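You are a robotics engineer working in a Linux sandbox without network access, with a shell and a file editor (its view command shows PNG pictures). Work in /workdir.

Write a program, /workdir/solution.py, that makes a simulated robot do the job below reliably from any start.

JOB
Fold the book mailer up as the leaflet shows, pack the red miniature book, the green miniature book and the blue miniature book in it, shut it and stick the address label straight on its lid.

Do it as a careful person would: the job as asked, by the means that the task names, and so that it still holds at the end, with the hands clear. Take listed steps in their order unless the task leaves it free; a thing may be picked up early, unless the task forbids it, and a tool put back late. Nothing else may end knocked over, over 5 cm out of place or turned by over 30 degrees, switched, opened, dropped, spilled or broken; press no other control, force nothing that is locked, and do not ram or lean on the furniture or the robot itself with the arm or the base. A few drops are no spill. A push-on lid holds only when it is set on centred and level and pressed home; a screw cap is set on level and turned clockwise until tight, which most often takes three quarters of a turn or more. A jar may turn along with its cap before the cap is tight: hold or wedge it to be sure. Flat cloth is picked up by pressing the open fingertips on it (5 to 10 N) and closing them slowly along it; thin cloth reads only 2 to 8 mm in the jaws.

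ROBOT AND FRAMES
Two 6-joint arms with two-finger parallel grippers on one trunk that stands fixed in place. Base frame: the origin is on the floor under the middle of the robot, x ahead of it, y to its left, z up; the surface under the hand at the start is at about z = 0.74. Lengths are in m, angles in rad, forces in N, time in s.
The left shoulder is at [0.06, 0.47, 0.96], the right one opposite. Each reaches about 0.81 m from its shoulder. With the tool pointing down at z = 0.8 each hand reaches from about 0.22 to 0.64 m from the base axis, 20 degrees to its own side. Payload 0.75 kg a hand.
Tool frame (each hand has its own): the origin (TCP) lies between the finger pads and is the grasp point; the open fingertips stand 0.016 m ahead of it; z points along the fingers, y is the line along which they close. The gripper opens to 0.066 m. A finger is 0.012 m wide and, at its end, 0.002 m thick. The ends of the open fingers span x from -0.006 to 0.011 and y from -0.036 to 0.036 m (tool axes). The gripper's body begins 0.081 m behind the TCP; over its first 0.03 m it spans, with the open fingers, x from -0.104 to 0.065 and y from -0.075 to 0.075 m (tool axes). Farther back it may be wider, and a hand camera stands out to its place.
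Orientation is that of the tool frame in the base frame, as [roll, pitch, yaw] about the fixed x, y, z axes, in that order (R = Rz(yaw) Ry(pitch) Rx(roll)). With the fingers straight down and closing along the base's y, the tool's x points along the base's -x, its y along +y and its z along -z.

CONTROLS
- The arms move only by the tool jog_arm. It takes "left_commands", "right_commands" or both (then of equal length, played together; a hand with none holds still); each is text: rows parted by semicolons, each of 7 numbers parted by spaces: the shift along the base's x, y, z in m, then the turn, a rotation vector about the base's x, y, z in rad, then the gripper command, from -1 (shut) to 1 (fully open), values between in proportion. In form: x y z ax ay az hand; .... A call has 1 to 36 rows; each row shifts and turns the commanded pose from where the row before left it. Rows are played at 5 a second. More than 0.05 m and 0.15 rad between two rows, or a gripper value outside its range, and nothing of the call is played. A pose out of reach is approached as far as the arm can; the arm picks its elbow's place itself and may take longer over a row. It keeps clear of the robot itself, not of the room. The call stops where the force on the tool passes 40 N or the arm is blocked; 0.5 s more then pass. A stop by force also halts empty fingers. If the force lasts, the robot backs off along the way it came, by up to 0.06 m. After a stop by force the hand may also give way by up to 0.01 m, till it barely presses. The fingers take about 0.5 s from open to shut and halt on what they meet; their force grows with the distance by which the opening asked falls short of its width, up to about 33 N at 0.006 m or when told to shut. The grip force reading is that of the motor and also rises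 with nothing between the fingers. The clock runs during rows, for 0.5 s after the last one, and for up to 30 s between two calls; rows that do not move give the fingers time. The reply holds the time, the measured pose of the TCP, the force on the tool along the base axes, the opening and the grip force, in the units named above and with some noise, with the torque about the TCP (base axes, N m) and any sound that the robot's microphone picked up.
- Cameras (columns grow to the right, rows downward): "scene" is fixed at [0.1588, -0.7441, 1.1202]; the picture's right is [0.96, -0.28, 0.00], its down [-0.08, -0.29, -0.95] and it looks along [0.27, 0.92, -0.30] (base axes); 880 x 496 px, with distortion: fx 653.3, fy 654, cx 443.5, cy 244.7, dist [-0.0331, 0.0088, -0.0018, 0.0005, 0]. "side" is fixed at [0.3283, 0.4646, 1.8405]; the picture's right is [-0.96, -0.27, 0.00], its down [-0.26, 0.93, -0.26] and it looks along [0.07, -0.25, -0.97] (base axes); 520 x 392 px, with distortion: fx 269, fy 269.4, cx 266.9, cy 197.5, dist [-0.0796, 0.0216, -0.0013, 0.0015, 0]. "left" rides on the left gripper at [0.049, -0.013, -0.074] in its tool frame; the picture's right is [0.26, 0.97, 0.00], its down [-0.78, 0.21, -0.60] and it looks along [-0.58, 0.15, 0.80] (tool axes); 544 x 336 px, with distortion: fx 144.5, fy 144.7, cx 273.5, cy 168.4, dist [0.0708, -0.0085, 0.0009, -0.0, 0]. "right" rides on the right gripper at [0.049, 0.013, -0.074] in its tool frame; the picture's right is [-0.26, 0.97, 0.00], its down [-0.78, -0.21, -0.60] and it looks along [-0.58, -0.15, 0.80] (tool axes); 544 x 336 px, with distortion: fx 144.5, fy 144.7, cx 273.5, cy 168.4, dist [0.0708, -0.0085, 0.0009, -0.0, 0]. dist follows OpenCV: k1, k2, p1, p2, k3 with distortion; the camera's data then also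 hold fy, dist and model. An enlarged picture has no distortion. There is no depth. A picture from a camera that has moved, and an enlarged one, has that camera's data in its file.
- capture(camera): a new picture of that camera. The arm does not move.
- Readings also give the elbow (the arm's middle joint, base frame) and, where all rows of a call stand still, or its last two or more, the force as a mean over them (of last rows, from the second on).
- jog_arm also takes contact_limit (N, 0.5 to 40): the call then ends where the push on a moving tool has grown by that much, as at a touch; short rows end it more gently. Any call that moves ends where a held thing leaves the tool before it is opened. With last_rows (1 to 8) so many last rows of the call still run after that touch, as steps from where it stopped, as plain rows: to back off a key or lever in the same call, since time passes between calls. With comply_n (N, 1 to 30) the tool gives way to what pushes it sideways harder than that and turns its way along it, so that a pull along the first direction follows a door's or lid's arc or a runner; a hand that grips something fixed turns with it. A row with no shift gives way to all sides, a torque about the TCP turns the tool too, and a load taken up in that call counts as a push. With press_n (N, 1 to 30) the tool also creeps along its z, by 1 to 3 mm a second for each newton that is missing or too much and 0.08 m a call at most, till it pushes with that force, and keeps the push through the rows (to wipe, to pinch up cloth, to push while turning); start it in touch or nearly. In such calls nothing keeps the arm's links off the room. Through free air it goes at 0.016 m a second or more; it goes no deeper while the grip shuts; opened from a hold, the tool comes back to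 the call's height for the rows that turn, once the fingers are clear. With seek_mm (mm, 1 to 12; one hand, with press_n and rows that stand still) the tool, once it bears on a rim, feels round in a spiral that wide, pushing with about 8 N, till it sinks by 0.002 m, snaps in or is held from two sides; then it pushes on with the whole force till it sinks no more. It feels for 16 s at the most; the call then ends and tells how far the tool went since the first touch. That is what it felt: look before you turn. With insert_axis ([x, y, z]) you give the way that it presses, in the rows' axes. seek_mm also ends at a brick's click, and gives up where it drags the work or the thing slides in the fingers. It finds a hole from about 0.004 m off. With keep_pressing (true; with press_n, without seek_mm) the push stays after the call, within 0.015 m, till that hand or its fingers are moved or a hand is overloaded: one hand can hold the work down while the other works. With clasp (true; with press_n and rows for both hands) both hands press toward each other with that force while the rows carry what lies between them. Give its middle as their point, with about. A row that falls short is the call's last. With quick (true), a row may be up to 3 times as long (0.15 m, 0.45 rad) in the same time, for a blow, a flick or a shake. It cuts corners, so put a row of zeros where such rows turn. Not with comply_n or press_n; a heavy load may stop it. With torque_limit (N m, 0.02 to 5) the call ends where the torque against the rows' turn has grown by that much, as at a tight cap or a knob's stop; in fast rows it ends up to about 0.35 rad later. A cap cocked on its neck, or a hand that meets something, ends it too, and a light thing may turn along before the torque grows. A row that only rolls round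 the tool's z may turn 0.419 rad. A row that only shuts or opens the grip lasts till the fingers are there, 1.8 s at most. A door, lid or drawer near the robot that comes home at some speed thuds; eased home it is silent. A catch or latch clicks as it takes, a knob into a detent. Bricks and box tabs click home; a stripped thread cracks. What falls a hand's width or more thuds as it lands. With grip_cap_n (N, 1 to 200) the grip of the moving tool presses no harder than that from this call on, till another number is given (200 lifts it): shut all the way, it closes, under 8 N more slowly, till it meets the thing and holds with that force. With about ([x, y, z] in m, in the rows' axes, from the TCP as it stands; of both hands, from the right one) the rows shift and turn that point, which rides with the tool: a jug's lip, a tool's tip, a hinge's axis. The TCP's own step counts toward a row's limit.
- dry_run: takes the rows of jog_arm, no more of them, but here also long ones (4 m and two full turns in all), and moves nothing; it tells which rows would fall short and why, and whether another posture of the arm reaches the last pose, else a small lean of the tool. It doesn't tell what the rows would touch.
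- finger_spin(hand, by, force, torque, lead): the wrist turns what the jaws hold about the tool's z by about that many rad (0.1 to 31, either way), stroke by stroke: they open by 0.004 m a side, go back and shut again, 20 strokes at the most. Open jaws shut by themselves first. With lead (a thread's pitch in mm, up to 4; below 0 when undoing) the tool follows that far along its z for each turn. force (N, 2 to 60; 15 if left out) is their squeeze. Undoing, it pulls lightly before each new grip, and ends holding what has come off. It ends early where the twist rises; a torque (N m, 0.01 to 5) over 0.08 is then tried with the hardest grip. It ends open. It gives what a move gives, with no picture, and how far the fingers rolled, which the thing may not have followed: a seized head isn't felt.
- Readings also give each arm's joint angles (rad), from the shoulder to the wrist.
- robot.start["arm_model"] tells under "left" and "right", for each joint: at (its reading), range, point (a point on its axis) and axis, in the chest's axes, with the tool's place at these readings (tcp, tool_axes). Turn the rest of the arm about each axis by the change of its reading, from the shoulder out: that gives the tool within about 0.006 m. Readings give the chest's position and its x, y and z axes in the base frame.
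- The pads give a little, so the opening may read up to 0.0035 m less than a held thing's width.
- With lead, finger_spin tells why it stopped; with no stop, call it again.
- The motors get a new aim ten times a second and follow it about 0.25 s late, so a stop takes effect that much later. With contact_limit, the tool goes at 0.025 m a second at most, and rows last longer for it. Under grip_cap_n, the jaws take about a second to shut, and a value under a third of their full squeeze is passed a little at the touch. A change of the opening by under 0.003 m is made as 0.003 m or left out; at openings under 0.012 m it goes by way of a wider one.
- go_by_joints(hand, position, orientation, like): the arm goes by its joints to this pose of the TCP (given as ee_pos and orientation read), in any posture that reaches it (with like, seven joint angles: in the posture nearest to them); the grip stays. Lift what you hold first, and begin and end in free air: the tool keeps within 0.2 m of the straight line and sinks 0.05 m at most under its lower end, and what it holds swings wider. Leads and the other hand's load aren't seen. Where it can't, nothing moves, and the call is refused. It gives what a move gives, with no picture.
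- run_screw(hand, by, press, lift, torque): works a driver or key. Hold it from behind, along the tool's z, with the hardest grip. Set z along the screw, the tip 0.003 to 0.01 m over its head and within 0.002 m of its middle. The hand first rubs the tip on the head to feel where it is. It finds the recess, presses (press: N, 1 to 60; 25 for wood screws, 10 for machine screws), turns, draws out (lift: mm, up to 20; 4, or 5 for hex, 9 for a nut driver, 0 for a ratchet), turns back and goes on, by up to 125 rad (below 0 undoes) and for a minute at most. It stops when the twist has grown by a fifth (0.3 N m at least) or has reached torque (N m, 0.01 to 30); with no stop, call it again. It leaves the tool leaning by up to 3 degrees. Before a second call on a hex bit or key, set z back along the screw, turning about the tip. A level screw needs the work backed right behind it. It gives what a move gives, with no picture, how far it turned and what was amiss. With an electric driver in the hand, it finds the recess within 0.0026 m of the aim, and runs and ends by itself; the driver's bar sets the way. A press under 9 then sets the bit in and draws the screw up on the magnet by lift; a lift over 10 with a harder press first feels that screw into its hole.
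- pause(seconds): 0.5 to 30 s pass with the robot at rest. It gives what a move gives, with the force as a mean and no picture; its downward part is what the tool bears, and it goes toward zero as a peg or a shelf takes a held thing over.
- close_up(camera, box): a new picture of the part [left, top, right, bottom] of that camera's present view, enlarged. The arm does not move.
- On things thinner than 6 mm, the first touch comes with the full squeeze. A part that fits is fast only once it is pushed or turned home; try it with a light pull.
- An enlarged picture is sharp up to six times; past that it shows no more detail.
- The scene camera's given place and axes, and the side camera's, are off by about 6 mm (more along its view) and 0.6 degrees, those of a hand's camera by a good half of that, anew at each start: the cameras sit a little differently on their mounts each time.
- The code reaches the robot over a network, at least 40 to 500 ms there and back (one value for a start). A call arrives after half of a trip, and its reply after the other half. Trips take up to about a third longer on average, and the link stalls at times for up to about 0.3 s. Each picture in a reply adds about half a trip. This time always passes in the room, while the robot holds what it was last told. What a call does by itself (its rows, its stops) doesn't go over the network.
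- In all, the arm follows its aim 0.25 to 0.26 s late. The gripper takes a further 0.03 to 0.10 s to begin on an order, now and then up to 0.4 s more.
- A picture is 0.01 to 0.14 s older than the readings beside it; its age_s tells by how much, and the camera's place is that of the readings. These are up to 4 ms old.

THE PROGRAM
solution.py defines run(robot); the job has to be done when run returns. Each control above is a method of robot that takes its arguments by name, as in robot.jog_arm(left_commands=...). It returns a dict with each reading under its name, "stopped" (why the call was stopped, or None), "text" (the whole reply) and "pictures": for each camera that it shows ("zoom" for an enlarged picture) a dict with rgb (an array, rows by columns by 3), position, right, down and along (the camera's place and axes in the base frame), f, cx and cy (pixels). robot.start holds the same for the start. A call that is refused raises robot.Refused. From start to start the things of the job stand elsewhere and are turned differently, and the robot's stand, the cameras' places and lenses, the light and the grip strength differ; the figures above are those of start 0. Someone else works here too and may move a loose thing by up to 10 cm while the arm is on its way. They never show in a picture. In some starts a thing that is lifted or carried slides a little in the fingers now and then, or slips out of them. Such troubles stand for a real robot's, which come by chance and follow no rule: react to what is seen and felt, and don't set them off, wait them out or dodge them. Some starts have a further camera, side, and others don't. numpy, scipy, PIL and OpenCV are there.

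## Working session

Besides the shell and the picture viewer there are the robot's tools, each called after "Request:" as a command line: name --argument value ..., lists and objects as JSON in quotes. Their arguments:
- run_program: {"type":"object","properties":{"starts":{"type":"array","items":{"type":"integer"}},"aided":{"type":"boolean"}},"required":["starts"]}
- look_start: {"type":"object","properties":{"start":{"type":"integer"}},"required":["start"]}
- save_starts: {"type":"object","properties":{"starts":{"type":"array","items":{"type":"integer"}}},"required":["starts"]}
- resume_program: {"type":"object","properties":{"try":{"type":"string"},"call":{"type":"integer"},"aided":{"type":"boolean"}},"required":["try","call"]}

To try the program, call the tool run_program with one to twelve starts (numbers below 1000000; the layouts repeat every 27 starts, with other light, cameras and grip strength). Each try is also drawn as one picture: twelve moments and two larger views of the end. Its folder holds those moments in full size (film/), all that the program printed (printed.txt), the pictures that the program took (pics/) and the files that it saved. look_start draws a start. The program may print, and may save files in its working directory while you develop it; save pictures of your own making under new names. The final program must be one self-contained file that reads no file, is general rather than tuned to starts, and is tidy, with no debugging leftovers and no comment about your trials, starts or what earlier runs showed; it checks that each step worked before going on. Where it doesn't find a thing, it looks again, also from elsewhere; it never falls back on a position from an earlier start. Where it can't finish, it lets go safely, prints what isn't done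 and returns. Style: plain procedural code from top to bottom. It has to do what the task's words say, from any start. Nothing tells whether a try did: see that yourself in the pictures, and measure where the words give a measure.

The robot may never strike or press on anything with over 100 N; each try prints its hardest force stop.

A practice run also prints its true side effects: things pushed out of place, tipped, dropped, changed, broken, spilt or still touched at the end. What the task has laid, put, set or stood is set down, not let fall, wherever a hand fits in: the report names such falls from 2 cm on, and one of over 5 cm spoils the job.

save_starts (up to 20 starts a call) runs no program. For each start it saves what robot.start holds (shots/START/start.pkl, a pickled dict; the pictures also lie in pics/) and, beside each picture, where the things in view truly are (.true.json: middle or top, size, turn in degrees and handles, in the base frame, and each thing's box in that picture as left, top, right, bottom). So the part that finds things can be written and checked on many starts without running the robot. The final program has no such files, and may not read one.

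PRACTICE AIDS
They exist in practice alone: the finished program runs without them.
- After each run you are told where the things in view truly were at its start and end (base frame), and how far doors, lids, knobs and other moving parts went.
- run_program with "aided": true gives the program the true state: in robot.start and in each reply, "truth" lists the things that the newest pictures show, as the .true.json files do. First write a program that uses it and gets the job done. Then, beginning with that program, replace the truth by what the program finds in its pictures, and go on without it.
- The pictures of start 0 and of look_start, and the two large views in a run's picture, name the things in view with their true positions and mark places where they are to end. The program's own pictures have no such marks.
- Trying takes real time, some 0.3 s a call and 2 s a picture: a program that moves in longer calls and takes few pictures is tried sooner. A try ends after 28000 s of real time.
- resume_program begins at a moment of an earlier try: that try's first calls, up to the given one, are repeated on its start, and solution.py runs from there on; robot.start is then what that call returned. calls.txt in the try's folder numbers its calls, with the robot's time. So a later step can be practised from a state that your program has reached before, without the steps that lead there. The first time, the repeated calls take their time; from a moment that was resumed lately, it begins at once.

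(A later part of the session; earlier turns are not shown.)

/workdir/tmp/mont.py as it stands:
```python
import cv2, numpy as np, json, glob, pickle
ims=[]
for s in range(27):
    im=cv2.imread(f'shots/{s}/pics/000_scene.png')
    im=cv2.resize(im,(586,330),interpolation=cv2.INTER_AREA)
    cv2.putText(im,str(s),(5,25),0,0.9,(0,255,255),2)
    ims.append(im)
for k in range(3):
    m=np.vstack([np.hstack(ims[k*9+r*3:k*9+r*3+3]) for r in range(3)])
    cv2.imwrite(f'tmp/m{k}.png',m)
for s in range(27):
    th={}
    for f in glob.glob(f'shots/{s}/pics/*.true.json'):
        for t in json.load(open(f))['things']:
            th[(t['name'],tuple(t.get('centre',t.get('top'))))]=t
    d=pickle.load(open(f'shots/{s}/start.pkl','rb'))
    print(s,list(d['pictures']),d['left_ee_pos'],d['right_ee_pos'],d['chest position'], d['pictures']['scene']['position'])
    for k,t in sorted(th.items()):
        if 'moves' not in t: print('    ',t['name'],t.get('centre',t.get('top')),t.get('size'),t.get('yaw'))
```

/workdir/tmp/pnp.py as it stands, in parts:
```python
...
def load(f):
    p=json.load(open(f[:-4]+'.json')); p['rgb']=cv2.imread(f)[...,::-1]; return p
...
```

```bash
cd /workdir && cat dev/c_see.py dev/d_cal.py
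```

```text
# ---------------------------------------------------------------- the mailer's shape

HALF = 1.5 * MM


def make_panels():
    """The die-cut's panels, flat: u to the right, v toward the lid, in the card's middle plane."""
    panels = {}

    def add(name, parent, pivot, axis, outline):
        panels[name] = dict(parent=parent, pivot=np.array([*pivot, 0]) * MM, axis=np.array(axis, float),
                            outline=np.array(outline, float) * MM)

    def mirrored(half):
        return half + [(-u, v) for u, v in half[::-1]]

    notch = [(10.8 * np.cos(a), -114.3 + 11 * np.sin(a)) for a in np.radians([0, 30, 60, 88])]
    corner = [(64.3 + 23 * np.sin(a), 248 + 23 * np.cos(a)) for a in np.radians([0, 22.5, 45, 67.5, 90])]
    add('base', None, (0, 0), (0, 0, 1), mirrored([(103.2, 51.5), (103.2, -51.5)]))
    add('front', 'base', (0, -51.5), (-1, 0, 0), mirrored([(100.2, -51.5), (100.2, -114.3)] + notch))
    add('back', 'base', (0, 51.5), (1, 0, 0), mirrored([(100.2, 114.6), (100.2, 51.5)]))
    add('lid', 'back', (0, 114.6), (1, 0, 0), mirrored([(92.3, 214.3), (92.3, 114.6)]))
    add('tuck', 'lid', (0, 214.3), (1, 0, 0), mirrored(corner + [(87.3, 214.3)]))
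    ear = [(100, 112.6), (122.8, 111), (147.3, 96.7), (147.3, 59.3), (143.4, 55), (100, 54.2)]
    for side, s in SIDE.items():
        for name, parent, outline in [
                ('back ear', 'back', ear),
                ('front ear', 'front', [(u, -v) for u, v in ear[::-1]]),
                ('outer', 'base', [(103.2, 51.5), (110, 52.9), (166.4, 52.9), (166.4, -52.9), (110, -52.9), (103.2, -51.5)]),
                ('top', side + ' outer', [(166.4, 48.7), (173.1, 48.7), (173.1, -48.7), (166.4, -48.7)]),
                ('inner', side + ' top', [(173.1, 48.6), (234.2, 45.7), (234.2, -45.7), (173.1, -48.6)]),
                ('wing', 'lid', [(92.1, 207.8), (146, 188.8), (146, 160), (138.4, 148), (128.5, 135), (118.6, 126.3),
                                 (110.2, 121.4), (100.2, 118.2), (92.1, 117.4)])]:
            add(side + ' ' + name, parent, (s * outline[0][0], 0), (0, -s, 0), [(s * u, v) for u, v in outline][::s])
    return panels


PANELS = make_panels()


def panel_frames(folds):
    """For each panel, the rotation and shift that take its flat points to where the folds put them."""
    frames = {}
    for name, panel in PANELS.items():
        R, t = frames.get(panel['parent'], (np.eye(3), np.zeros(3)))
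        r = turn(panel['axis'] * np.radians(folds.get(name, 0.0)))
        frames[name] = (R @ r, t + R @ (panel['pivot'] - r @ panel['pivot']))
    return frames


def flat_outline():
    """Points along the flat blank's upper outer edge, with their outward normals."""
    points, normals = [], []
    shapes = [(p['outline'] / MM).astype('f4') for p in PANELS.values()]
    for shape in shapes:
        for a, b in zip(shape, np.roll(shape, -1, 0)):
            n = max(1, int(np.linalg.norm(b - a) / 3))
            out = unit([a[1] - b[1], b[0] - a[0]])
            for f in (np.arange(n) + 0.5) / n:
                x = a + f * (b - a)
                if all(cv2.pointPolygonTest(other, tuple(x + 4 * out), False) < 0 for other in shapes):
                    points.append([*x * MM, HALF])
                    normals.append([*out, 0])
    return np.array(points), np.array(normals)


OUTLINE = flat_outline()

# ---------------------------------------------------------------- cameras


def pixels(pic, c):
    """Pixels of points given in the camera's axes."""
    x = c[..., :2] / np.maximum(c[..., 2:], 1e-3)
    if 'dist' in pic:
        k1, k2, p1, p2, _ = pic['dist']
        a, b = x[..., 0], x[..., 1]
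        r2 = np.minimum(a * a + b * b, 5)
        k = 1 + k1 * r2 + k2 * r2 * r2
        x = np.stack([a * k + 2 * p1 * a * b + p2 * (r2 + 2 * a * a), b * k + p1 * (r2 + 2 * b * b) + 2 * p2 * a * b], -1)
    return x * [pic['f'], pic.get('fy', pic['f'])] + [pic['cx'], pic['cy']]


def given_pose(pic):
    U, _, V = np.linalg.svd(np.array([pic['right'], pic['down'], pic['along']]).T)
    return np.array(pic['position'], float), U @ V


def camera_pose(pic, cal=None):
    """Where the camera truly was, by the calibration."""
    name = pic['camera']
    cal = S['cal'][name] if cal is None else cal
    if name not in HANDS:
        p, R = given_pose(pic)
        return p + cal[:3], turn(cal[3:]) @ R
    p, R = true_pose(name, pic['q'], cal)
    offset, axes = S['mount'][name]
    return p + R @ (offset + cal[12:15]), R @ turn(cal[15:18]) @ axes


def start_cameras(start):
    S['mount'] = {}
    for name, pic in start['pictures'].items():
        pic['camera'] = name
        if name in HANDS:
            p, R = given_pose(pic)
            P, Q = S['read'][name]
            S['mount'][name] = (Q.T @ (p - P), Q.T @ R)
            pic['q'] = S['q'][name]
        else:
            S['cal'][name] = np.zeros(6)


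def look(name, box=None):
    if box is None:
        pic = S['robot'].capture(camera=name)['pictures'][name]
    else:
        pic = S['robot'].close_up(camera=name, box=[int(x) for x in box])['pictures']['zoom']
    pic['camera'] = name
    if name in HANDS:
        p, R = given_pose(pic)
        offset, axes = S['mount'][name]
        q = solve(name, p - R @ axes.T @ offset, R @ axes.T, S['q'][name])
        pic['q'] = S['q'][name] if q is None else q
    return pic


def sample(image, xy, outside=0.0):
    return map_coordinates(image, [xy[..., 1], xy[..., 0]], order=1, mode='constant', cval=outside)


def from_above(pic, image, x, y, z, outside=0.0):
    """The image's values at the level points (x, y, z)."""
    p, R = camera_pose(pic)
    c = (np.stack([x, y, np.full_like(x, z)], -1) - p) @ R
    return np.where(c[..., 2] > 0.35 * np.linalg.norm(c, axis=-1), sample(image, pixels(pic, c), outside), outside)

# ---------------------------------------------------------------- finding the flat blank


def blank_guess(pics):
    """Place and turn of the flat blank, by matching its silhouette on the table."""
    cell = 4 * MM
    x, y = np.meshgrid(np.arange(-0.1, 0.85, cell), np.arange(-0.55, 0.65, cell))
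    total = np.zeros(x.shape, 'f4')
    for pic in pics:
        rgb = cv2.GaussianBlur(pic['rgb'].astype('f4'), (0, 0), 1)
        warm = (rgb[..., 0] - rgb[..., 1]) / (rgb[..., 0] + rgb[..., 1] + 20)
        score = np.clip((warm - 0.035) / 0.04, -1, 1) * np.clip((rgb.max(2) - 35) / 30, 0, 1)
        total += from_above(pic, score, x, y, TABLE + 2 * HALF)
    best = (-np.inf, None)
    size = 75
    for yaw in np.radians(np.arange(-180, 180, 3)):
        shape = np.zeros((2 * size + 1, 2 * size + 1), 'u1')
        for panel in PANELS.values():
            corners = panel['outline'] @ about_z(yaw)[:2, :2].T / cell + size
            cv2.fillPoly(shape, [np.round(corners * 16).astype('i4')], 1, shift=4)
        template = 2.0 * shape - cv2.dilate(shape, np.ones((13, 13)))
        _, value, _, at = cv2.minMaxLoc(cv2.matchTemplate(total, template.astype('f4'), cv2.TM_CCORR))
        if value > best[0]:
            best = (value, np.array([x[0, at[0] + size], y[at[1] + size, 0], yaw]))
    return best[1]


def box_frame(place=None):
    x, y, yaw = S['box'] if place is None else place
    return np.array([x, y, TABLE + HALF]), about_z(yaw)


def fit_blank(pic, p, R, reach):
    """The camera's pose over the flat blank from its outline: pose, information matrix, points used."""
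    rgb = cv2.GaussianBlur(pic['rgb'].astype('f4'), (0, 0), 0.7)
    card = rgb[..., 0] - 0.4 * (rgb[..., 1] + rgb[..., 2])
    dark = cv2.dilate(cv2.erode((rgb.max(2) < 38).astype('u1'), np.ones((5, 5))), np.ones((9, 9))).astype('f4')
    points, normals = OUTLINE
    rows = np.arange(len(points))
    if reach > 0:
        warm = np.clip((rgb[..., 0] - rgb[..., 1]) / (rgb[..., 0] + rgb[..., 1] + 20) / 0.04 - 0.9, -1, 1) * (1 - dark)
        warm = cv2.GaussianBlur(warm, (0, 0), pic['f'] / 100)
        pairs = np.stack([points - 8 * MM * normals, points + 8 * MM * normals])[:, ::3] - p
        grid = np.radians(np.arange(-reach, reach + 0.1, 1.5))
        swings = Rotation.from_rotvec(np.stack(np.meshgrid(grid, grid, grid), -1).reshape(-1, 3)).as_matrix()
        c = pairs[:, None] @ (swings @ R)
        values = sample(warm, pixels(pic, c)) * (c[..., 2] > 0.02)
        R = swings[(values[0] - values[1]).sum(1).argmax()] @ R
    moved = np.zeros(6)
    prior = np.diag([1 / 0.01 ** 2] * 3 + [1 / 0.03 ** 2] * 3)
    for span in (12, 10, 8, 7, 5, 4, 3, 3):
        c = (points - p) @ R
        x = pixels(pic, c)
        along = unit(pixels(pic, c + cross(normals, UP) @ R * MM) - x + 1e-9)
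        across = along[:, ::-1] * [-1, 1]
        across *= np.sign(((pixels(pic, c + normals @ R * MM) - x) * across).sum(1))[:, None]
        steps = np.arange(-span - 1, span + 1.1, 0.5)
        line = x[:, None] + steps[None, :, None] * across[:, None]
        profile = sample(card, line, np.nan)
        drop = np.nan_to_num(profile[:, :-2] - profile[:, 2:]) * (1 - sample(dark, line[:, 1:-1], 1))
        i = drop[:, 1:-1].argmax(1) + 1
        a, b, d = drop[rows, i - 1], drop[rows, i], drop[rows, i + 1]
        miss = steps[i + 1] + 0.5 * np.clip(0.5 * (a - d) / (a - 2 * b + d - 1e-6), -1, 1)
        good = (b > 6) & (c[:, 2] > 0.02) & (c[:, 2] > 0.4 * np.linalg.norm(c, axis=1))
        J = np.stack([((pixels(pic, (points - p - e[:3]) @ (turn(e[3:]) @ R)) - x) * across).sum(1) / 1e-5
                      for e in np.eye(6) * 1e-5], 1)
        step = np.zeros(6)
        for scale in (1, 0.7, 0.5, 0.35, 0.25, 0.2, 0.2):
            w = good / (1 + ((miss - J @ step) / (span * scale)) ** 2) ** 2
            step = np.linalg.solve((J.T * w) @ J + prior * span / 3, (J.T * w) @ miss - prior @ moved * span / 3)
        moved += step
        p, R = p + step[:3], turn(step[3:]) @ R
    return dict(pic=pic, p=p, R=R, info=(J.T * w) @ J, used=int((w > 0.3).sum()), seen=int(good.sum()))


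def sight_blank(pic, place, reach):
    """Fit the flat blank in a picture, starting from its supposed place."""
    o, B = box_frame(place)
    p, R = camera_pose(pic)
    return fit_blank(pic, B.T @ (p - o), B.T @ R, reach)


ARM_SPREAD = np.r_[np.radians([0.6, 0.5, 0.6, 2.5, 2.0, 2.0]), [4 * MM] * 3, np.radians([0.25, 0.25, 0.4]),
                   [4 * MM] * 3, np.radians([0.3] * 3)]
FIXED_SPREAD = np.r_[[8 * MM] * 3, np.radians([0.6] * 3)]


def calibrate(sights):
    """Adjust the arms', the cameras' and the blank's places to all sights; returns each sight's misfit."""
    names = list(S['cal'])
    spread = np.concatenate([ARM_SPREAD if n in HANDS else FIXED_SPREAD for n in names])
    cuts = np.cumsum([len(S['cal'][n]) for n in names])[:-1]
    floor = np.diag([0.4 * MM] * 3 + [np.radians(0.08)] * 3) ** 2
    weights = [np.linalg.cholesky(np.linalg.inv(np.linalg.inv(s['info'] + np.eye(6)) + floor)).T for s in sights]

    def misfits(x):
        cal = dict(zip(names, np.split(x[3:] * spread, cuts)))
        o, B = box_frame(x[:3] * 0.01)
        out = []
        for sight, weight in zip(sights, weights):
            p, R = camera_pose(sight['pic'], cal[sight['pic']['camera']])
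            out.append(weight @ np.r_[sight['p'] - B.T @ (p - o), turn_of(sight['R'] @ R.T @ B)])
        return np.array(out)

    def residuals(x):
        m = misfits(x)
        size = np.linalg.norm(m, axis=1, keepdims=True) + 1e-9
        return np.r_[(m * np.sqrt(np.log1p((size / 5) ** 2)) * 5 / size).ravel(), x[3:]]

    x = np.r_[S['box'] / 0.01, np.concatenate([S['cal'][n] for n in names]) / spread]
    x = least_squares(lambda x: np.r_[misfits(x).ravel(), x[3:]], x, method='lm', xtol=1e-4, max_nfev=400).x
    if np.linalg.norm(misfits(x), axis=1).max() > 5:
        x = least_squares(residuals, x, method='lm', xtol=1e-4, max_nfev=1500).x
    S['box'] = x[:3] * 0.01
    S['cal'].update(zip(names, np.split(x[3:] * spread, cuts)))
    return np.linalg.norm(misfits(x), axis=1)


def go(targets, exact=False):
    """Move one hand or both through free air to (place, axes[, opening])."""
    stopped = play({hand: swing_to(hand, *target) for hand, target in targets.items()})
    if exact and not stopped:
        settle(list(targets))
    return stopped


def mirror(hand, u, v, z, azimuth, lean, roll):
    """A tool pose given for the right hand in base axes, mirrored for the left."""
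    s = SIDE[hand]
    return np.array([u, v * s, z]), pointing(azimuth * s, lean, roll * s)


def survey(robot):
    """Find the blank and calibrate the arms and cameras on it."""
    start_arms(robot)
    start_cameras(robot.start)
    pics = robot.start['pictures']
    S['box'] = blank_guess([pic for name, pic in pics.items() if name != 'left'])
    sights = [sight_blank(pics['right'], S['box'], 7.5)]
    for hand in ('left', 'right'):
        jump(hand, posture(hand, *mirror(hand, 0.33, -0.22, 0.96, 40, 5, 0)))
    sights += [sight_blank(look(name), S['box'], 7.5) for name in pics]
    print([(s['used'], s['seen']) for s in sights], calibrate(sights).round(1))
    for view in [(0.30, -0.15, 0.88, 90, 30, 0), (0.42, -0.16, 0.86, 120, 25, 60), (0.44, -0.14, 0.88, 80, 5, -70),
                 (0.33, -0.12, 0.87, 0, 25, -50), (0.30, -0.16, 0.85, 50, 0, 10)]:
        go({hand: mirror(hand, view[0], view[1] + SIDE[hand] * np.clip(S['box'][1], -0.04, 0.04), *view[2:]) for hand in HANDS})
        sights += [sight_blank(look(hand), S['box'], 3) for hand in HANDS]
        m = calibrate(sights)
    print([(s['used'], s['seen']) for s in sights], m.round(1))
    S['sights'] = sights



def at(u, v, height, azimuth, lean, roll=0.0, gap=0.0, low=False, push=(0, 0, 0)):
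    """Tool pose with the fingertips (or the lower fingertip) at a place on the mailer's axes, in mm and degrees."""
    o, B = box_frame()
    R = B @ pointing(azimuth, lean, roll)
    point = TIP + [0, -np.sign(R[2, 1]) * gap * MM / 2 if low else 0, 0]
    return o + B @ np.array([u * MM, v * MM, height * MM - HALF]) - R @ point, R, gap * MM, B @ np.array(push, float)

def pose(point, axes, gap=0.0, finger=0, push=(0, 0, 0)):
    """Tool pose with the fingertips (or one of them) at a point of the mailer: u, v and height in mm."""
    o, B = box_frame()
    R = B @ axes
    return (o + B @ (np.array(point, float) * MM - HALF * UP) - R @ (TIP + [0, finger * gap * MM / 2, 0]), R, gap * MM,
            B @ np.array(push, float))


def lower_finger(axes):
    return -np.sign(axes[2, 1])


def swung(name, angle, point):
    """Where a point (u, v, height in mm) of the flat blank gets to as one crease folds, and the turn."""
    panel = PANELS[name]
    r, pivot = turn(panel['axis'] * np.radians(angle)), (panel['pivot'] + HALF * UP) / MM
    return pivot + r @ (np.array(point, float) - pivot), r


def facing(along, closing):
    """Tool axes with the fingers along one direction and closing as nearly as possible along another."""
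    z = unit(along)
    x = unit(cross(np.asarray(closing, float), z))
    return np.array([x, cross(z, x), z]).T
```

```bash
cd /workdir && cat dev/z_dev.py build.py mock.py geo.py lib.py mont.py last.sh; cat exp/e11.py exp/e12.py
```

```text
import pickle, base64, time, zlib
np.set_printoptions(precision=1, suppress=True, linewidth=200)
NCALL = [0]
class Counted:
    def __init__(self, robot): self.r = robot; self.start = robot.start; self.Refused = robot.Refused
    def __getattr__(self, name):
        f = getattr(self.r, name)
        def call(**kw):
            NCALL[0] += 1
            out = f(**kw)
            if out.get('truth'): S['truth'] = out['truth']
            t = [l for l in out['text'].split('\n') if 'sound' in l or 'click' in l or 'heard' in l]
            if t: print('   SOUND', NCALL[0], t)
            return out
        return call
def checkpoint(name):
    d = {k: v for k, v in S.items() if k not in ('robot', 'sights', 'reply', 'truth')}
    d['ncall'] = NCALL[0]
    pickle.dump(d, open('ck_%s.pkl' % name, 'wb')); print('CK', name, 'call', NCALL[0], 't', S['reply']['clock'])
def begin(robot):
    robot = Counted(robot)
    if STATE:
        S.update(pickle.loads(zlib.decompress(base64.b64decode(STATE)))); S['robot'] = robot; NCALL[0] = S['ncall']
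        S['reply'] = robot.start; S.setdefault('push', {h: FREE for h in HANDS})
    return robot
SHORT = {'front wall': 'F', 'back wall': 'B', 'lid': 'L', 'right front ear': 'RFe', 'right back ear': 'RBe', 'left front ear': 'LFe', 'left back ear': 'LBe',
         'right outer wall': 'Ro', 'right wall top': 'Rt', 'right inner wall': 'Ri', 'left outer wall': 'Lo', 'left wall top': 'Lt', 'left inner wall': 'Li', 'right lid wing': 'Rw', 'left lid wing': 'Lw'}
def truth():
    o = []
    for t in S.get('truth', []):
        if 'now' in t and abs(t['now']) > 0.15: o.append('%s=%.1f' % (SHORT.get(t['name'][12:], t['name'][12:]), t['now']))
        if t['name'] == 'book mailer': o.append('box %s %d t%d' % (','.join('%d' % round(x * 1000) for x in t['centre']), t['yaw'], t['tilt']))
    return ' '.join(sorted(o))
def tip(hand, finger=0):
    p, R = true_pose(hand, S['q'][hand]); o, B = box_frame()
    x = B.T @ (p + R @ (TIP + [0, finger * S['reply'][hand + '_finger_gap'] / 2, 0]) - o) / MM; x[2] += 1.5
    return x
def zoom_at(name, x, size=0.12):
    o, B = box_frame(); pic = S['pic0'][name]
    if name in HANDS: pic = dict(pic, q=S['q'][name])
    p, R = camera_pose(pic); c = (o + B @ (np.array(x) * MM) - p) @ R; m = pixels(pic, c); w = size * pic['f'] / c[2]; h = w * pic['size'][0] / pic['size'][1]
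    w = min(w, pic['size'][1] / 2 - 1); h = min(h, pic['size'][0] / 2 - 1)
    m = np.clip(m, [w, h], [pic['size'][1] - w, pic['size'][0] - h])
    return look(name, [m[0] - w, m[1] - h, m[0] + w, m[1] + h])
def keep_pics(start):
    S['pic0'] = {n: dict({k: v for k, v in p.items() if k != 'rgb'}, size=p['rgb'].shape) for n, p in start['pictures'].items()}
def rep(tag, h, f=0, pic=None):
    if pic: zoom_at(*pic)
    B = box_frame()[1]
    print(tag, tip(h, f), 'F', -B.T @ S['reply'][h + '_wrist_force'], 'felt', B.T @ felt(h), truth() if pic else '')
def mv(h, *poses, **kw): return play({h: glide(h, poses, **kw)})
def angles(x, size=0.1, cam='side'):
    zoom_at(cam, x, size)
    return {SHORT.get(t['name'][12:], t['name'][12:]): t['now'] for t in S.get('truth', []) if 'now' in t}
def dry(targets):
    cmds = {}
    for h, poses in targets.items():
        p0, R0 = S['command'][h]; rows = []; q = S['aim'][h]
        for t in poses:
            q = posture(h, t[0], t[1]); p, R = chain(h, q)[:2]
            rows.append(' '.join('%.5f' % x for x in [*(p - p0), *turn_of(R @ R0.T), 2 * t[2] / OPEN - 1])); p0, R0 = p, R
        cmds[h + '_commands'] = ';'.join(rows)
    return S['robot'].dry_run(**cmds)
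MOCK = False
def true_box():
    for t in S.get('truth', []):
        if t['name'] == 'book mailer': S['box'] = np.array([*t['centre'][:2], np.radians(t['yaw'])])
import sys,glob,base64,zlib,re
# build.py exp.py [checkpoint.pkl]
parts=[open(f).read() for f in sorted(glob.glob('dev/[a-y]_*.py'))]
st=''
if len(sys.argv)>2:
    import pickle
    st=base64.b64encode(zlib.compress(open(sys.argv[2],'rb').read())).decode(); print('resume call',pickle.load(open(sys.argv[2],'rb'))['ncall'])
src=''.join(parts)+open('dev/z_dev.py').read()+'\nSTATE=%r\n'%st+open(sys.argv[1]).read()
compile(src,'solution.py','exec'); open('solution.py','w').write(src)
# python3 mock.py : runs solution.py kinematically; reports reach, wrist conditioning, clearances for each play()
import sys,traceback
G={'__name__':'sol'}; exec(compile(open('solution.py').read(),'solution.py','exec'),G); exec(open('geo.py').read(),G); globals().update(G)
FR=[]; V='-v' in sys.argv
def line():
    f=[x for x in traceback.extract_stack() if x.filename=='solution.py' and x.name not in('go','mv','<lambda>','move','settle')]
    return '%s:%d'%(f[-1].name,f[-1].lineno)
def fplay(tracks,**o):
    n=max(len(r) for r in tracks.values()); w={}
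    def low(k,v): w[k]=min(w.get(k,(9,'')),v)
    for k in range(n):
        for h,rows in tracks.items():
            q,gap,push=rows[min(k,len(rows)-1)]
            low('jump '+h,(-np.abs(q-S['aim'][h]).max(),'')); low('wrist '+h,(abs(q[4]),''))
            S['aim'][h]=q; S['q'][h]=q.copy(); S['grip'][h]=gap; S['push'][h]=push; S['command'][h]=S['read'][h]=chain(h,q)[:2]; S['reply'][h+'_finger_gap']=gap
            if k%2==0 or k==n-1:
                a,b=room_clear(h,q,gap); low('stand '+h,a); low('table '+h,b)
        if k%2==0 or k==n-1: low('hands',hands_clear(S['q'],S['grip']))
    lim={'jump':-0.3,'wrist':0.25,'stand':0.025,'table':0.008,'hands':0.025}
    bad=['%s %d %s'%(k,v[0]*(57.3 if k[0] in 'jw' else 1000),v[1]) for k,v in w.items() if v[0]<lim[k.split()[0]]]
    S['reply']['clock']+=n*0.2+0.8
    if bad or V: print('   @',line(),n,'; '.join(bad))
    FR.append((line(),dict(S['q']),dict(S['grip']),dict(S.get('folds',{})),S['box'].copy()))
def fjump(h,q): S['aim'][h]=q; S['q'][h]=q.copy(); S['command'][h]=S['read'][h]=chain(h,q)[:2]
class Any(dict):
    def __missing__(s,k): return np.zeros(3) if 'force' in k and 'wrist' in k or 'moment' in k else 50.0
class Rb:
    start=Any(); Refused=Exception
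    def __getattr__(s,n): return lambda **k: Any(text='',stopped=None)
G.update(play=fplay,jump=fjump,settle=lambda *a,**k:None,look=lambda *a,**k:None,zoom_at=lambda *a,**k:None,angles=lambda *a,**k:Any(),checkpoint=lambda *a:None,MOCK=True)
if '-q' in sys.argv: G['print']=lambda *a,**k:None
try: G['run'](Rb())
except Exception: traceback.print_exc(limit=-3)
print('time',S['reply']['clock']-50)
pick=[int(a) for a in sys.argv[1:] if a.lstrip('-').isdigit()]
if pick:
    ims=[]
    for i in pick:
        S['box']=FR[i][4]; ims.append(draw(*FR[i][1:4]))
    cv2.imwrite('tmp/a.png',np.vstack(ims))
# hand geometry + clearances (dev only); needs lib.py exec'd
import itertools
def hand_boxes(hand,gap):
    g=gap/MM/2; cy=13*SIDE[hand]
    b={'rail':(-20,20,-75,75,-98,-73),'plate':(-33,33,-75,75,-98,-92),'cam':(44,65,cy-12,cy+12,-90,-68),'camarm':(20,60,cy-6,cy+6,-100,-85),
       'mount':(-112,-35,-25,25,-135,-96),'body':(-35,33,-40,40,-165,-98),'wrist':(-25,25,-32,32,-225,-165)}
    for s in (-1,1):
        for k,(z0,z1) in enumerate(((8,17),(0,8),(-10,0),(-20,-10),(-32,-20),(-45,-32),(-73,-45))):
            d=16-z0; y0,y1=g+0.087*(16-z1),g+min(26,1.5+0.466*d)
            b['f%d%d'%(s,k)]=(max(-27,-1.3-0.42*d),min(28,8.7+0.32*d),*sorted((s*y0,s*y1)),z0,z1)
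    return list(b),np.array(list(b.values())).reshape(-1,3,2)*MM
def finger_points(gap):
    g=gap/MM/2; P=[]
    for s in (-1,1):
        for z in np.r_[17,np.arange(14,-73,-3.)]:
            d=17-z
            for x in np.linspace(max(-27,-1.3-0.42*d),min(28,8.7+0.32*d),3):
                P+=[(x,s*(g+0.087*d),z),(x,s*(g+min(26,1.5+0.466*d)),z)]
    return np.array(P)*MM
_G=np.array([c for c in itertools.product((0,.25,.5,.75,1),repeat=3) if sum(x in(0,1) for x in c)>=2])
def hand_points(hand,gap):
    names,B=hand_boxes(hand,gap); k=[i for i,n in enumerate(names) if n[0]!='f']
    P=(B[k,None,:,0]+_G[None]*(B[k,None,:,1]-B[k,None,:,0])).reshape(-1,3); F=finger_points(gap)
    return np.r_[P,F],np.array([names[i] for i in k for _ in _G]+['finger']*len(F))
def sdf(P,B):
    d=np.maximum(B[None,:,:,0]-P[:,None],P[:,None]-B[None,:,:,1])
    return np.linalg.norm(np.maximum(d,0),axis=2)+np.minimum(d.max(2),0)
def world_points(hand,q,gap):
    p,R=true_pose(hand,q); P,n=hand_points(hand,gap); return p+P@R.T,n
def arm_line(hand,q):
    pts=chain(hand,q)[2]; return pts[2]+np.linspace(0,1,12)[:,None]*(pts[4]-pts[2])
def hands_clear(q,gap):
    best=(9,'')
    for a,b in (HANDS,HANDS[::-1]):
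        P,n=world_points(a,q[a],gap[a]); p,R=true_pose(b,q[b]); names,B=hand_boxes(b,gap[b])
        d=sdf((P-p)@R,B); i,j=np.unravel_index(d.argmin(),d.shape); best=min(best,(d[i,j],'%s %s-%s'%(a[0],n[i],names[j])))
        d=sdf((arm_line(a,q[a])-p)@R,B)-0.03; best=min(best,(d.min(),a[0]+' forearm'))
    return best
STAND=np.array([[[-.5,.17],[-.7,.7],[0,.83]]])
def room_clear(hand,q,gap):
    P,n=world_points(hand,q,gap); d=sdf(P,STAND)[:,0]; body=n!='finger'
    return (d.min(),n[d.argmin()]),((P[body,2]-TABLE).min(),n[body][P[body,2].argmin()])
def panel_clear(hand,q,gap,folds):
    """per panel: (distance of fingers, distance of body)"""
    P,n=world_points(hand,q,gap); o,B=box_frame(); P=(P-o)@B; out={}
    for name,(R,t) in panel_frames(folds).items():
        X=(P-t)@R; O=PANELS[name]['outline']; A,Bb=O,np.roll(O,-1,0); E=Bb-A
        f=np.clip(((X[:,None,:2]-A)*E).sum(2)/(E*E).sum(1),0,1); d2=np.linalg.norm(X[:,None,:2]-A-f[...,None]*E,axis=2).min(1)
        ins=(((A[:,1]>X[:,None,1])!=(Bb[:,1]>X[:,None,1]))&(X[:,None,0]<A[:,0]+(X[:,None,1]-A[:,1])*E[:,0]/(E[:,1]+1e-12))).sum(1)%2==1
        dz=np.abs(X[:,2])-HALF; d=np.where(ins,dz,np.hypot(d2,np.maximum(dz,0)))
        out[name]=(d[n=='finger'].min(),d[n!='finger'].min())
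    return out
def draw(q,gap,folds,views=((-60,25),(-90,0),(0,0),(-90,89)),size=420,scale=900,centre=(0,0,.07)):
    o,B=box_frame(); faces=[]
    for name,(R,t) in panel_frames(folds).items():
        O=PANELS[name]['outline']; faces.append((np.c_[O,0*O[:,0]]@R.T+t,(110,170,215),0))
    for h in q:
        p,R=true_pose(h,q[h]); names,Bx=hand_boxes(h,gap[h]); col=(200,120,60) if h=='left' else (80,80,200)
        for b in Bx:
            for ax in range(3):
                for s in (0,1):
                    i,j=[k for k in range(3) if k!=ax]; C=np.zeros((4,3)); C[:,ax]=b[ax,s]; C[:,i]=b[i,[0,1,1,0]]; C[:,j]=b[j,[0,0,1,1]]
                    faces.append(((p+C@R.T-o)@B,col,1))
    ims=[]
    for az,el in views:
        a,e=np.radians([az,el]); w=np.array([np.cos(a)*np.cos(e),np.sin(a)*np.cos(e),np.sin(e)]); r=np.array([-np.sin(a),np.cos(a),0]); u=np.cross(w,r)
        im=np.full((size,size,3),255,'u1')
        for F,col,k in sorted(faces,key=lambda f:(f[0]@w).mean()):
            X=np.round((np.c_[(F-centre)@r,-(F-centre)@u]*scale+size/2)*8).astype('i4'); ov=im.copy(); cv2.fillPoly(ov,[X],col,cv2.LINE_AA,3); im=cv2.addWeighted(ov,.55,im,.45,0); cv2.polylines(im,[X],True,(40,40,40),1,cv2.LINE_AA,3)
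        ims.append(im)
    return np.hstack(ims)
def reach(hand,t):
    p,R=t[:2]; d=np.linalg.norm(p-0.2*R[:,2]-S['model'][hand]['point'][1])
    try: q=np.degrees(posture(hand,p,R)).round().astype(int).tolist()
    except Trouble: q=None
    return '%.3f %s'%(d,q)
def search(hand,gen,score,n=400,top=6,seed=0):
    rng=np.random.default_rng(seed); out=[]
    def ev(x):
        t=gen(*x)
        try: q=posture(hand,*t[:2])
        except Trouble: return None
        if np.linalg.norm(t[0]-0.2*t[1][:,2]-S['model'][hand]['point'][1])>0.585 or q[4]<0.3 or abs(q[5])>2.8: return None
        a,b=room_clear(hand,q,t[2]); return min(score(q,t[2]),a[0]-0.012,b[0]+0.01),q
    lo,hi=np.array(gen.range,float).T
    for i in range(n):
        x=rng.uniform(lo,hi) if i<n*.6 or not out else np.clip(sorted(out,key=lambda o:-o[0])[rng.integers(min(5,len(out)))][1]+rng.normal(size=len(lo))*(hi-lo)*.07,lo,hi)
        r=ev(x.round())
        if r: out.append((r[0],x.round(),r[1]))
    for s,x,q in sorted(out,key=lambda o:-o[0])[:top]: print('%.0f'%(s*1000),x.astype(int).tolist(),np.degrees(q).round().astype(int).tolist())
def clear_of(hand,q,gap,foldsets,skip=('base',)):
    return min(min(v) for f in foldsets for k,v in panel_clear(hand,q,gap,f).items() if k not in skip and (f.get(k) or f.get(PANELS[k]['parent']) or k in('tuck','left wing','right wing') and f.get('back')))
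import glob
for _f in sorted(glob.glob('/workdir/dev/[a-y]_*.py')): exec(compile(open(_f).read(),_f,'exec'))
import pickle
np.set_printoptions(precision=1,suppress=True,linewidth=200)
exec(open('/workdir/geo.py').read())
import cv2,sys,numpy as np
# usage: mont.py cols width files...
cols=int(sys.argv[1]); W=int(sys.argv[2]); fs=sys.argv[3:]
ims=[]
for f in fs:
    im=cv2.imread(f); im=cv2.resize(im,(W,int(W*im.shape[0]/im.shape[1])),interpolation=cv2.INTER_AREA if W<im.shape[1] else cv2.INTER_CUBIC)
    cv2.putText(im,f.split('/')[-1][:-4],(4,16),0,0.5,(0,255,255),1); ims.append(im)
H=max(i.shape[0] for i in ims)
ims=[np.vstack([i,np.zeros((H-i.shape[0],W,3),'u1')]) for i in ims]
while len(ims)%cols: ims.append(np.zeros((H,W,3),'u1'))
cv2.imwrite('tmp/a.png',np.vstack([np.hstack(ims[i:i+cols]) for i in range(0,len(ims),cols)]))
#!/bin/bash
# last.sh cols width [glob] : montage of the newest run's pictures
d=$(ls -dt runs/*/|head -1); python3 mont.py $1 $2 $(ls $d/pics/*${3:-zoom}.png | tail -${4:-99}); echo $d
def run(robot):
    robot=begin(robot)
    L=lambda u,w,*F: at(u,-25,w,0,10,90,50,True,F)
    H=lambda w,*F: at(-10,-25,w,180,28,push=F)
    go({'right':H(30,0,0,0)[:3],'left':L(-240,15,0,0,0)[:3]})
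    mv('right',H(6,0,0,0),H(4.5,0,0,-22)); rep('hold','right')
    f=-np.sign(true_pose('left',S['q']['left'])[1][2,1])
    def arc(a,N,r=64):
        c,s=np.cos(np.radians(a)),np.sin(np.radians(a))
        return L(-170-r*c-1.5*s,1.5+r*s-1.5*c,N*c,0,-N*s)
    show=lambda a:[a.get(k) for k in('Lo','Lt','Li')]
    # small lift, release, slide under
    mv('left',L(-238,15,0,0,0),speed=0.1); settle(['left'])
    mv('left',L(-238,3,0,0,0),L(-238,0,0,0,0),L(-234,0,7,0,0),L(-234,0,7,0,0),L(-234,0,5,0,0),speed=0.02)
    mv('left',L(-234,6,5,0,0),L(-233.5,14,5,0,0),speed=0.02); print('lift',tip('left',f),show(angles([-190,-25,10])))
    mv('left',L(-245,14,0,0,0),speed=0.02); print('rest',tip('left',f),show(angles([-190,-25,10])))
    U=lambda u,w,*F: at(u,-25,w,0,40,90,50,True,F)
    go({'left':U(-243,10,0,0,0)[:3]},True)
    mv('left',U(-241,3,0,0,0),U(-240,1,0,0,0),U(-228,1,4,0,0),U(-222,1,4,0,0),U(-222,1,4,0,0),speed=0.02); print('under',tip('left',f),show(angles([-190,-25,10])),truth()); zoom_at('left',[-228,-25,5],0.05)
    for u,w in ((-218,20),(-208,45),(-190,70),(-165,90),(-135,100),(-105,100)):
        mv('left',U(u,w,0,0,0)); print('up',tip('left',f),show(angles([-170,-25,40])),S['reply']['left_wrist_force']); 
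        if w>30:
            mv('left',U(-215,w-10,0,0,0) if w>60 else U(u-5,w-25,0,0,0)); print('   back',tip('left',f),show(angles([-170,-25,40])))
    mv('left',U(-260,100,0,0,0)); print('off',show(angles([-170,-25,40])),truth())
    robot.pause(seconds=10); print('wait',show(angles([-170,-25,40])))
def show(x=(0,100,40),size=0.16):
    a=angles(x,size); return ' '.join('%s=%.1f'%kv for kv in sorted(a.items()) if abs(kv[1])>0.15)+' '+truth().split('box')[-1]
def run(robot):
    robot=begin(robot)
    H=pointing(150,28); A=pointing(0,10,-90); f=lower_finger(A)
    go({'right':pose((20,0,25),H)[:3],'left':pose((-149,174,12),A,50,f)[:3]})
    mv('right',pose((20,0,6),H),pose((20,0,4),H,push=(0,0,-22))); settle(['left'])
    P=lambda u,w,N=0: pose((u-58.7,174,w),A,50,f,(N,-0.3*N,0))
    mv('left',P(-89.5,3),P(-89.5,0),P(-87.3,0,4),P(-87.3,0,4),P(-87.3,1,4),P(-87.3,2,4),P(-87.3,4,4),P(-87.3,16,4),speed=0.02); print('lift',tip('left',f),show())
    mv('left',P(-87.3,7,4),P(-95,7),speed=0.03); print('rest',tip('left',f),show())
    U=pointing(0,40,-90)
    P=lambda u,w,N=0: pose((u,232,w),U,60,f,(N,0,0))
    mv('left',pose((-154,174,20),A,50,f),speed=0.1); go({'left':P(-95,12)[:3]},True)
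    mv('left',P(-93,3),P(-92,1),P(-80,1,3),P(-68,1,3),P(-68,1,3),speed=0.02); print('under',tip('left',f),show())
    def arc(a,u=-66):
        h=-14*max(0,1-a/70)-5*min(1,a/90)
        x,r=swung('back',a,(u,232,h)); return pose(x,facing(U[:,2],-f*r[:,2]),60,f)
    last=6
    for top,back in ((45,0),(80,40),(100,60),(115,70),(125,80)):
        mv('left',*[arc(a) for a in np.linspace(last,top,6)],speed=0.1); print(top,tip('left',f),show((0,60,90)))
        if back: mv('left',*[arc(a) for a in np.linspace(top,back+10,4)],speed=0.1); print('  back',show((0,60,90)))
        last=back+10 if back else top
    mv('left',arc(last,-130),speed=0.1); print('off',show((0,60,90))); checkpoint('back')
```

View /workdir/start0/pics/000_scene.png

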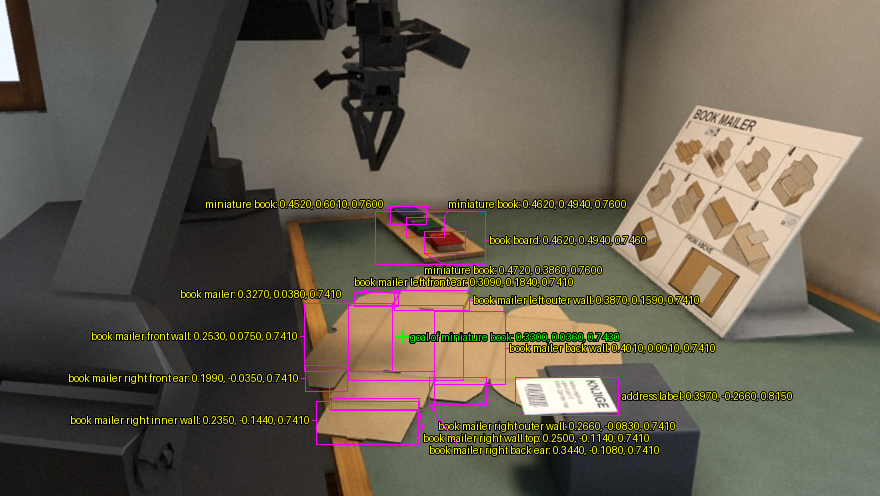

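```bash
cd /workdir && ls runs/ runs/001*/pics runs/002*/pics tmp; cat shots/0/pics/000_scene.true.json | head -c 5000
```

```text
runs/:
003_start0
004_start0
005_start0
006_start15
006_start4
007_start15
008_start15
009_start15
010_start15
011_start15
012_start15
013_start15
014_start15
015_start15
016_start15
017_start15
018_start15
019_start15
020_start15
021_start15
022_start15

tmp:
a.png
cal.pkl
cal.py
cal2.py
d0.png
d1.png
d2.png
d3.png
d4.png
d5.png
d6.png
fr.py
geo.py
kin.py
m0.png
m1.png
m2.png
mont.py
pnp.py
rect_raw.png
stiff.py
top.py
{"time_s": 0.0, "things": [{"name": "book mailer", "centre": [0.327, 0.038, 0.741], "size": [0.206, 0.103, 0.003], "yaw": -117.0, "tilt": 0, "foot_top_z": [0.74, 0.743], "box": [348, 305, 463, 380]}, {"name": "miniature book", "centre": [0.472, 0.386, 0.76], "size": [0.054, 0.078, 0.016], "yaw": 3.0, "tilt": 0, "foot_top_z": [0.752, 0.768], "box": [424, 231, 465, 253]}, {"name": "book mailer inside", "top": [0.33, 0.036, 0.743], "size": [0.162, 0.076], "yaw": -117.0}, {"name": "miniature book", "centre": [0.462, 0.494, 0.76], "size": [0.054, 0.078, 0.016], "yaw": 6.0, "tilt": 0, "foot_top_z": [0.752, 0.768], "box": [406, 217, 444, 237]}, {"name": "miniature book", "centre": [0.452, 0.601, 0.76], "size": [0.054, 0.078, 0.016], "yaw": 9.0, "tilt": 0, "foot_top_z": [0.752, 0.768], "box": [390, 206, 426, 224]}, {"name": "address label", "centre": [0.397, -0.266, 0.815], "size": [0.06, 0.08, 0.0], "yaw": -104.0, "tilt": 0, "foot_top_z": [0.814, 0.816], "box": [515, 377, 618, 415]}, {"name": "book mailer front wall", "centre": [0.253, 0.075, 0.741], "moves": "turns", "axis": [0.45, 0.89, 0.0], "pivot": [0.281, 0.061, 0.741], "now": 0.0, "shut_open": [90.0, 0.0], "box": [304, 303, 392, 371]}, {"name": "book mailer right front ear",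 "centre": [0.199, -0.035, 0.741], "handles": [[0.195, -0.052, 0.741]], "moves": "turns", "axis": [-0.89, 0.45, 0.0], "pivot": [0.207, -0.014, 0.741], "now": -0.0, "shut_open": [90.0, 0.0], "box": [305, 365, 347, 391]}, {"name": "book mailer right outer wall", "centre": [0.266, -0.083, 0.741], "moves": "turns", "axis": [-0.89, 0.45, 0.0], "pivot": [0.28, -0.054, 0.741], "now": -0.0, "shut_open": [90.0, 0.0], "box": [329, 371, 434, 409]}, {"name": "book mailer back wall", "centre": [0.401, 0.001, 0.741], "moves": "turns", "axis": [-0.45, -0.89, 0.0], "pivot": [0.373, 0.015, 0.741], "now": -0.0, "shut_open": [90.0, 0.0], "box": [434, 311, 505, 384]}, {"name": "book mailer right wall top", "centre": [0.25, -0.114, 0.741], "moves": "turns", "axis": [-0.89, 0.45, 0.0], "pivot": [0.252, -0.11, 0.741], "now": -0.0, "shut_open": [90.0, 0.0], "box": [331, 398, 419, 410]}, {"name": "book board", "centre": [0.462, 0.494, 0.746], "size": [0.12, 0.32, 0.012], "yaw": 6.0, "tilt": 0, "foot_top_z": [0.74, 0.752], "box": [375, 211, 485, 264]}, {"name": "book mailer right back ear", "centre": [0.344, -0.108, 0.741], "handles": [[0.334, -0.121, 0.741]], "moves": "turns", "axis": [-0.89, 0.45, 0.0], "pivot": [0.357, -0.089, 0.741], "now": 0.0, "shut_open": [90.0, 0.0], "box": [429, 377, 486, 404]}, {"name": "book mailer left front ear", "centre": [0.309, 0.184, 0.741], "handles": [[0.32, 0.198, 0.741]], "moves": "turns", "axis": [0.89, -0.45, 0.0], "pivot": [0.297, 0.165, 0.741], "now": -0.0, "shut_open": [90.0, 0.0], "box": [354, 292, 398, 306]}, {"name": "book mailer left outer wall", "centre": [0.387, 0.159, 0.741], "moves": "turns", "axis": [0.89, -0.45, 0.0], "pivot": [0.373, 0.13, 0.741], "now": -0.0, "shut_open": [90.0, 0.0], "box": [394, 290, 469, 310]}, {"name": "book mailer right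 inner wall", "centre": [0.235, -0.144, 0.741], "handles": [[0.225, -0.165, 0.741]], "moves": "turns", "axis": [-0.89, 0.45, 0.0], "pivot": [0.249, -0.117, 0.741], "now": -0.0, "shut_open": [90.0, 0.0], "box": [316, 401, 418, 444]}]}ls: cannot access 'runs/001*/pics': No such file or directory
ls: cannot access 'runs/002*/pics': No such file or directory
```

```bash
cd /workdir && ls runs/003_start0/pics runs/004_start0/pics runs/005_start0/pics pics; cat shots/0/pics/000_side.true.json | python3 -c "
import json,sys
for t in json.load(sys.stdin)['things']: print({k:v for k,v in t.items() if k!='box'})" | grep -v "miniature\|ear\|wall"
```

```text
pics:

runs/003_start0/pics:
000_left.json
000_left.png
000_right.json
000_right.png
000_scene.json
000_scene.png
000_side.json
000_side.png
001_zoom.json
001_zoom.png
002_zoom.json
002_zoom.png
003_zoom.json
003_zoom.png
004_zoom.json
004_zoom.png
005_zoom.json
005_zoom.png
006_zoom.json
006_zoom.png
007_zoom.json
007_zoom.png
008_zoom.json
008_zoom.png
009_zoom.json
009_zoom.png
010_zoom.json
010_zoom.png

runs/004_start0/pics:
000_left.json
000_left.png
000_right.json
000_right.png
000_scene.json
000_scene.png
000_side.json
000_side.png
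001_zoom.json
001_zoom.png
002_zoom.json
002_zoom.png
003_zoom.json
003_zoom.png
004_zoom.json
004_zoom.png
005_zoom.json
005_zoom.png
007_zoom.json
007_zoom.png
008_zoom.json
008_zoom.png
009_zoom.json
009_zoom.png
010_zoom.json
010_zoom.png
011_zoom.json
011_zoom.png

runs/005_start0/pics:
000_left.json
000_left.png
000_right.json
000_right.png
000_scene.json
000_scene.png
000_side.json
000_side.png
087_right.json
087_right.png
089_right.json
089_right.png
092_right.json
092_right.png
094_right.json
094_right.png
097_right.json
097_right.png
099_right.json
099_right.png
126_zoom.json
126_zoom.png
127_right.json
127_right.png
{'name': 'book mailer', 'centre': [0.327, 0.038, 0.741], 'size': [0.206, 0.103, 0.003], 'yaw': -117.0, 'tilt': 0, 'foot_top_z': [0.74, 0.743]}
{'name': 'book mailer inside', 'top': [0.33, 0.036, 0.743], 'size': [0.162, 0.076], 'yaw': -117.0}
{'name': 'address label', 'centre': [0.397, -0.266, 0.815], 'size': [0.06, 0.08, 0.0], 'yaw': -104.0, 'tilt': 0, 'foot_top_z': [0.814, 0.816]}
{'name': 'book board', 'centre': [0.462, 0.494, 0.746], 'size': [0.12, 0.32, 0.012], 'yaw': 6.0, 'tilt': 0, 'foot_top_z': [0.74, 0.752]}
```

```bash
cd /workdir && python3 mont.py 4 400 runs/003_start0/pics/*zoom.png
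```

```text
(no output)
```

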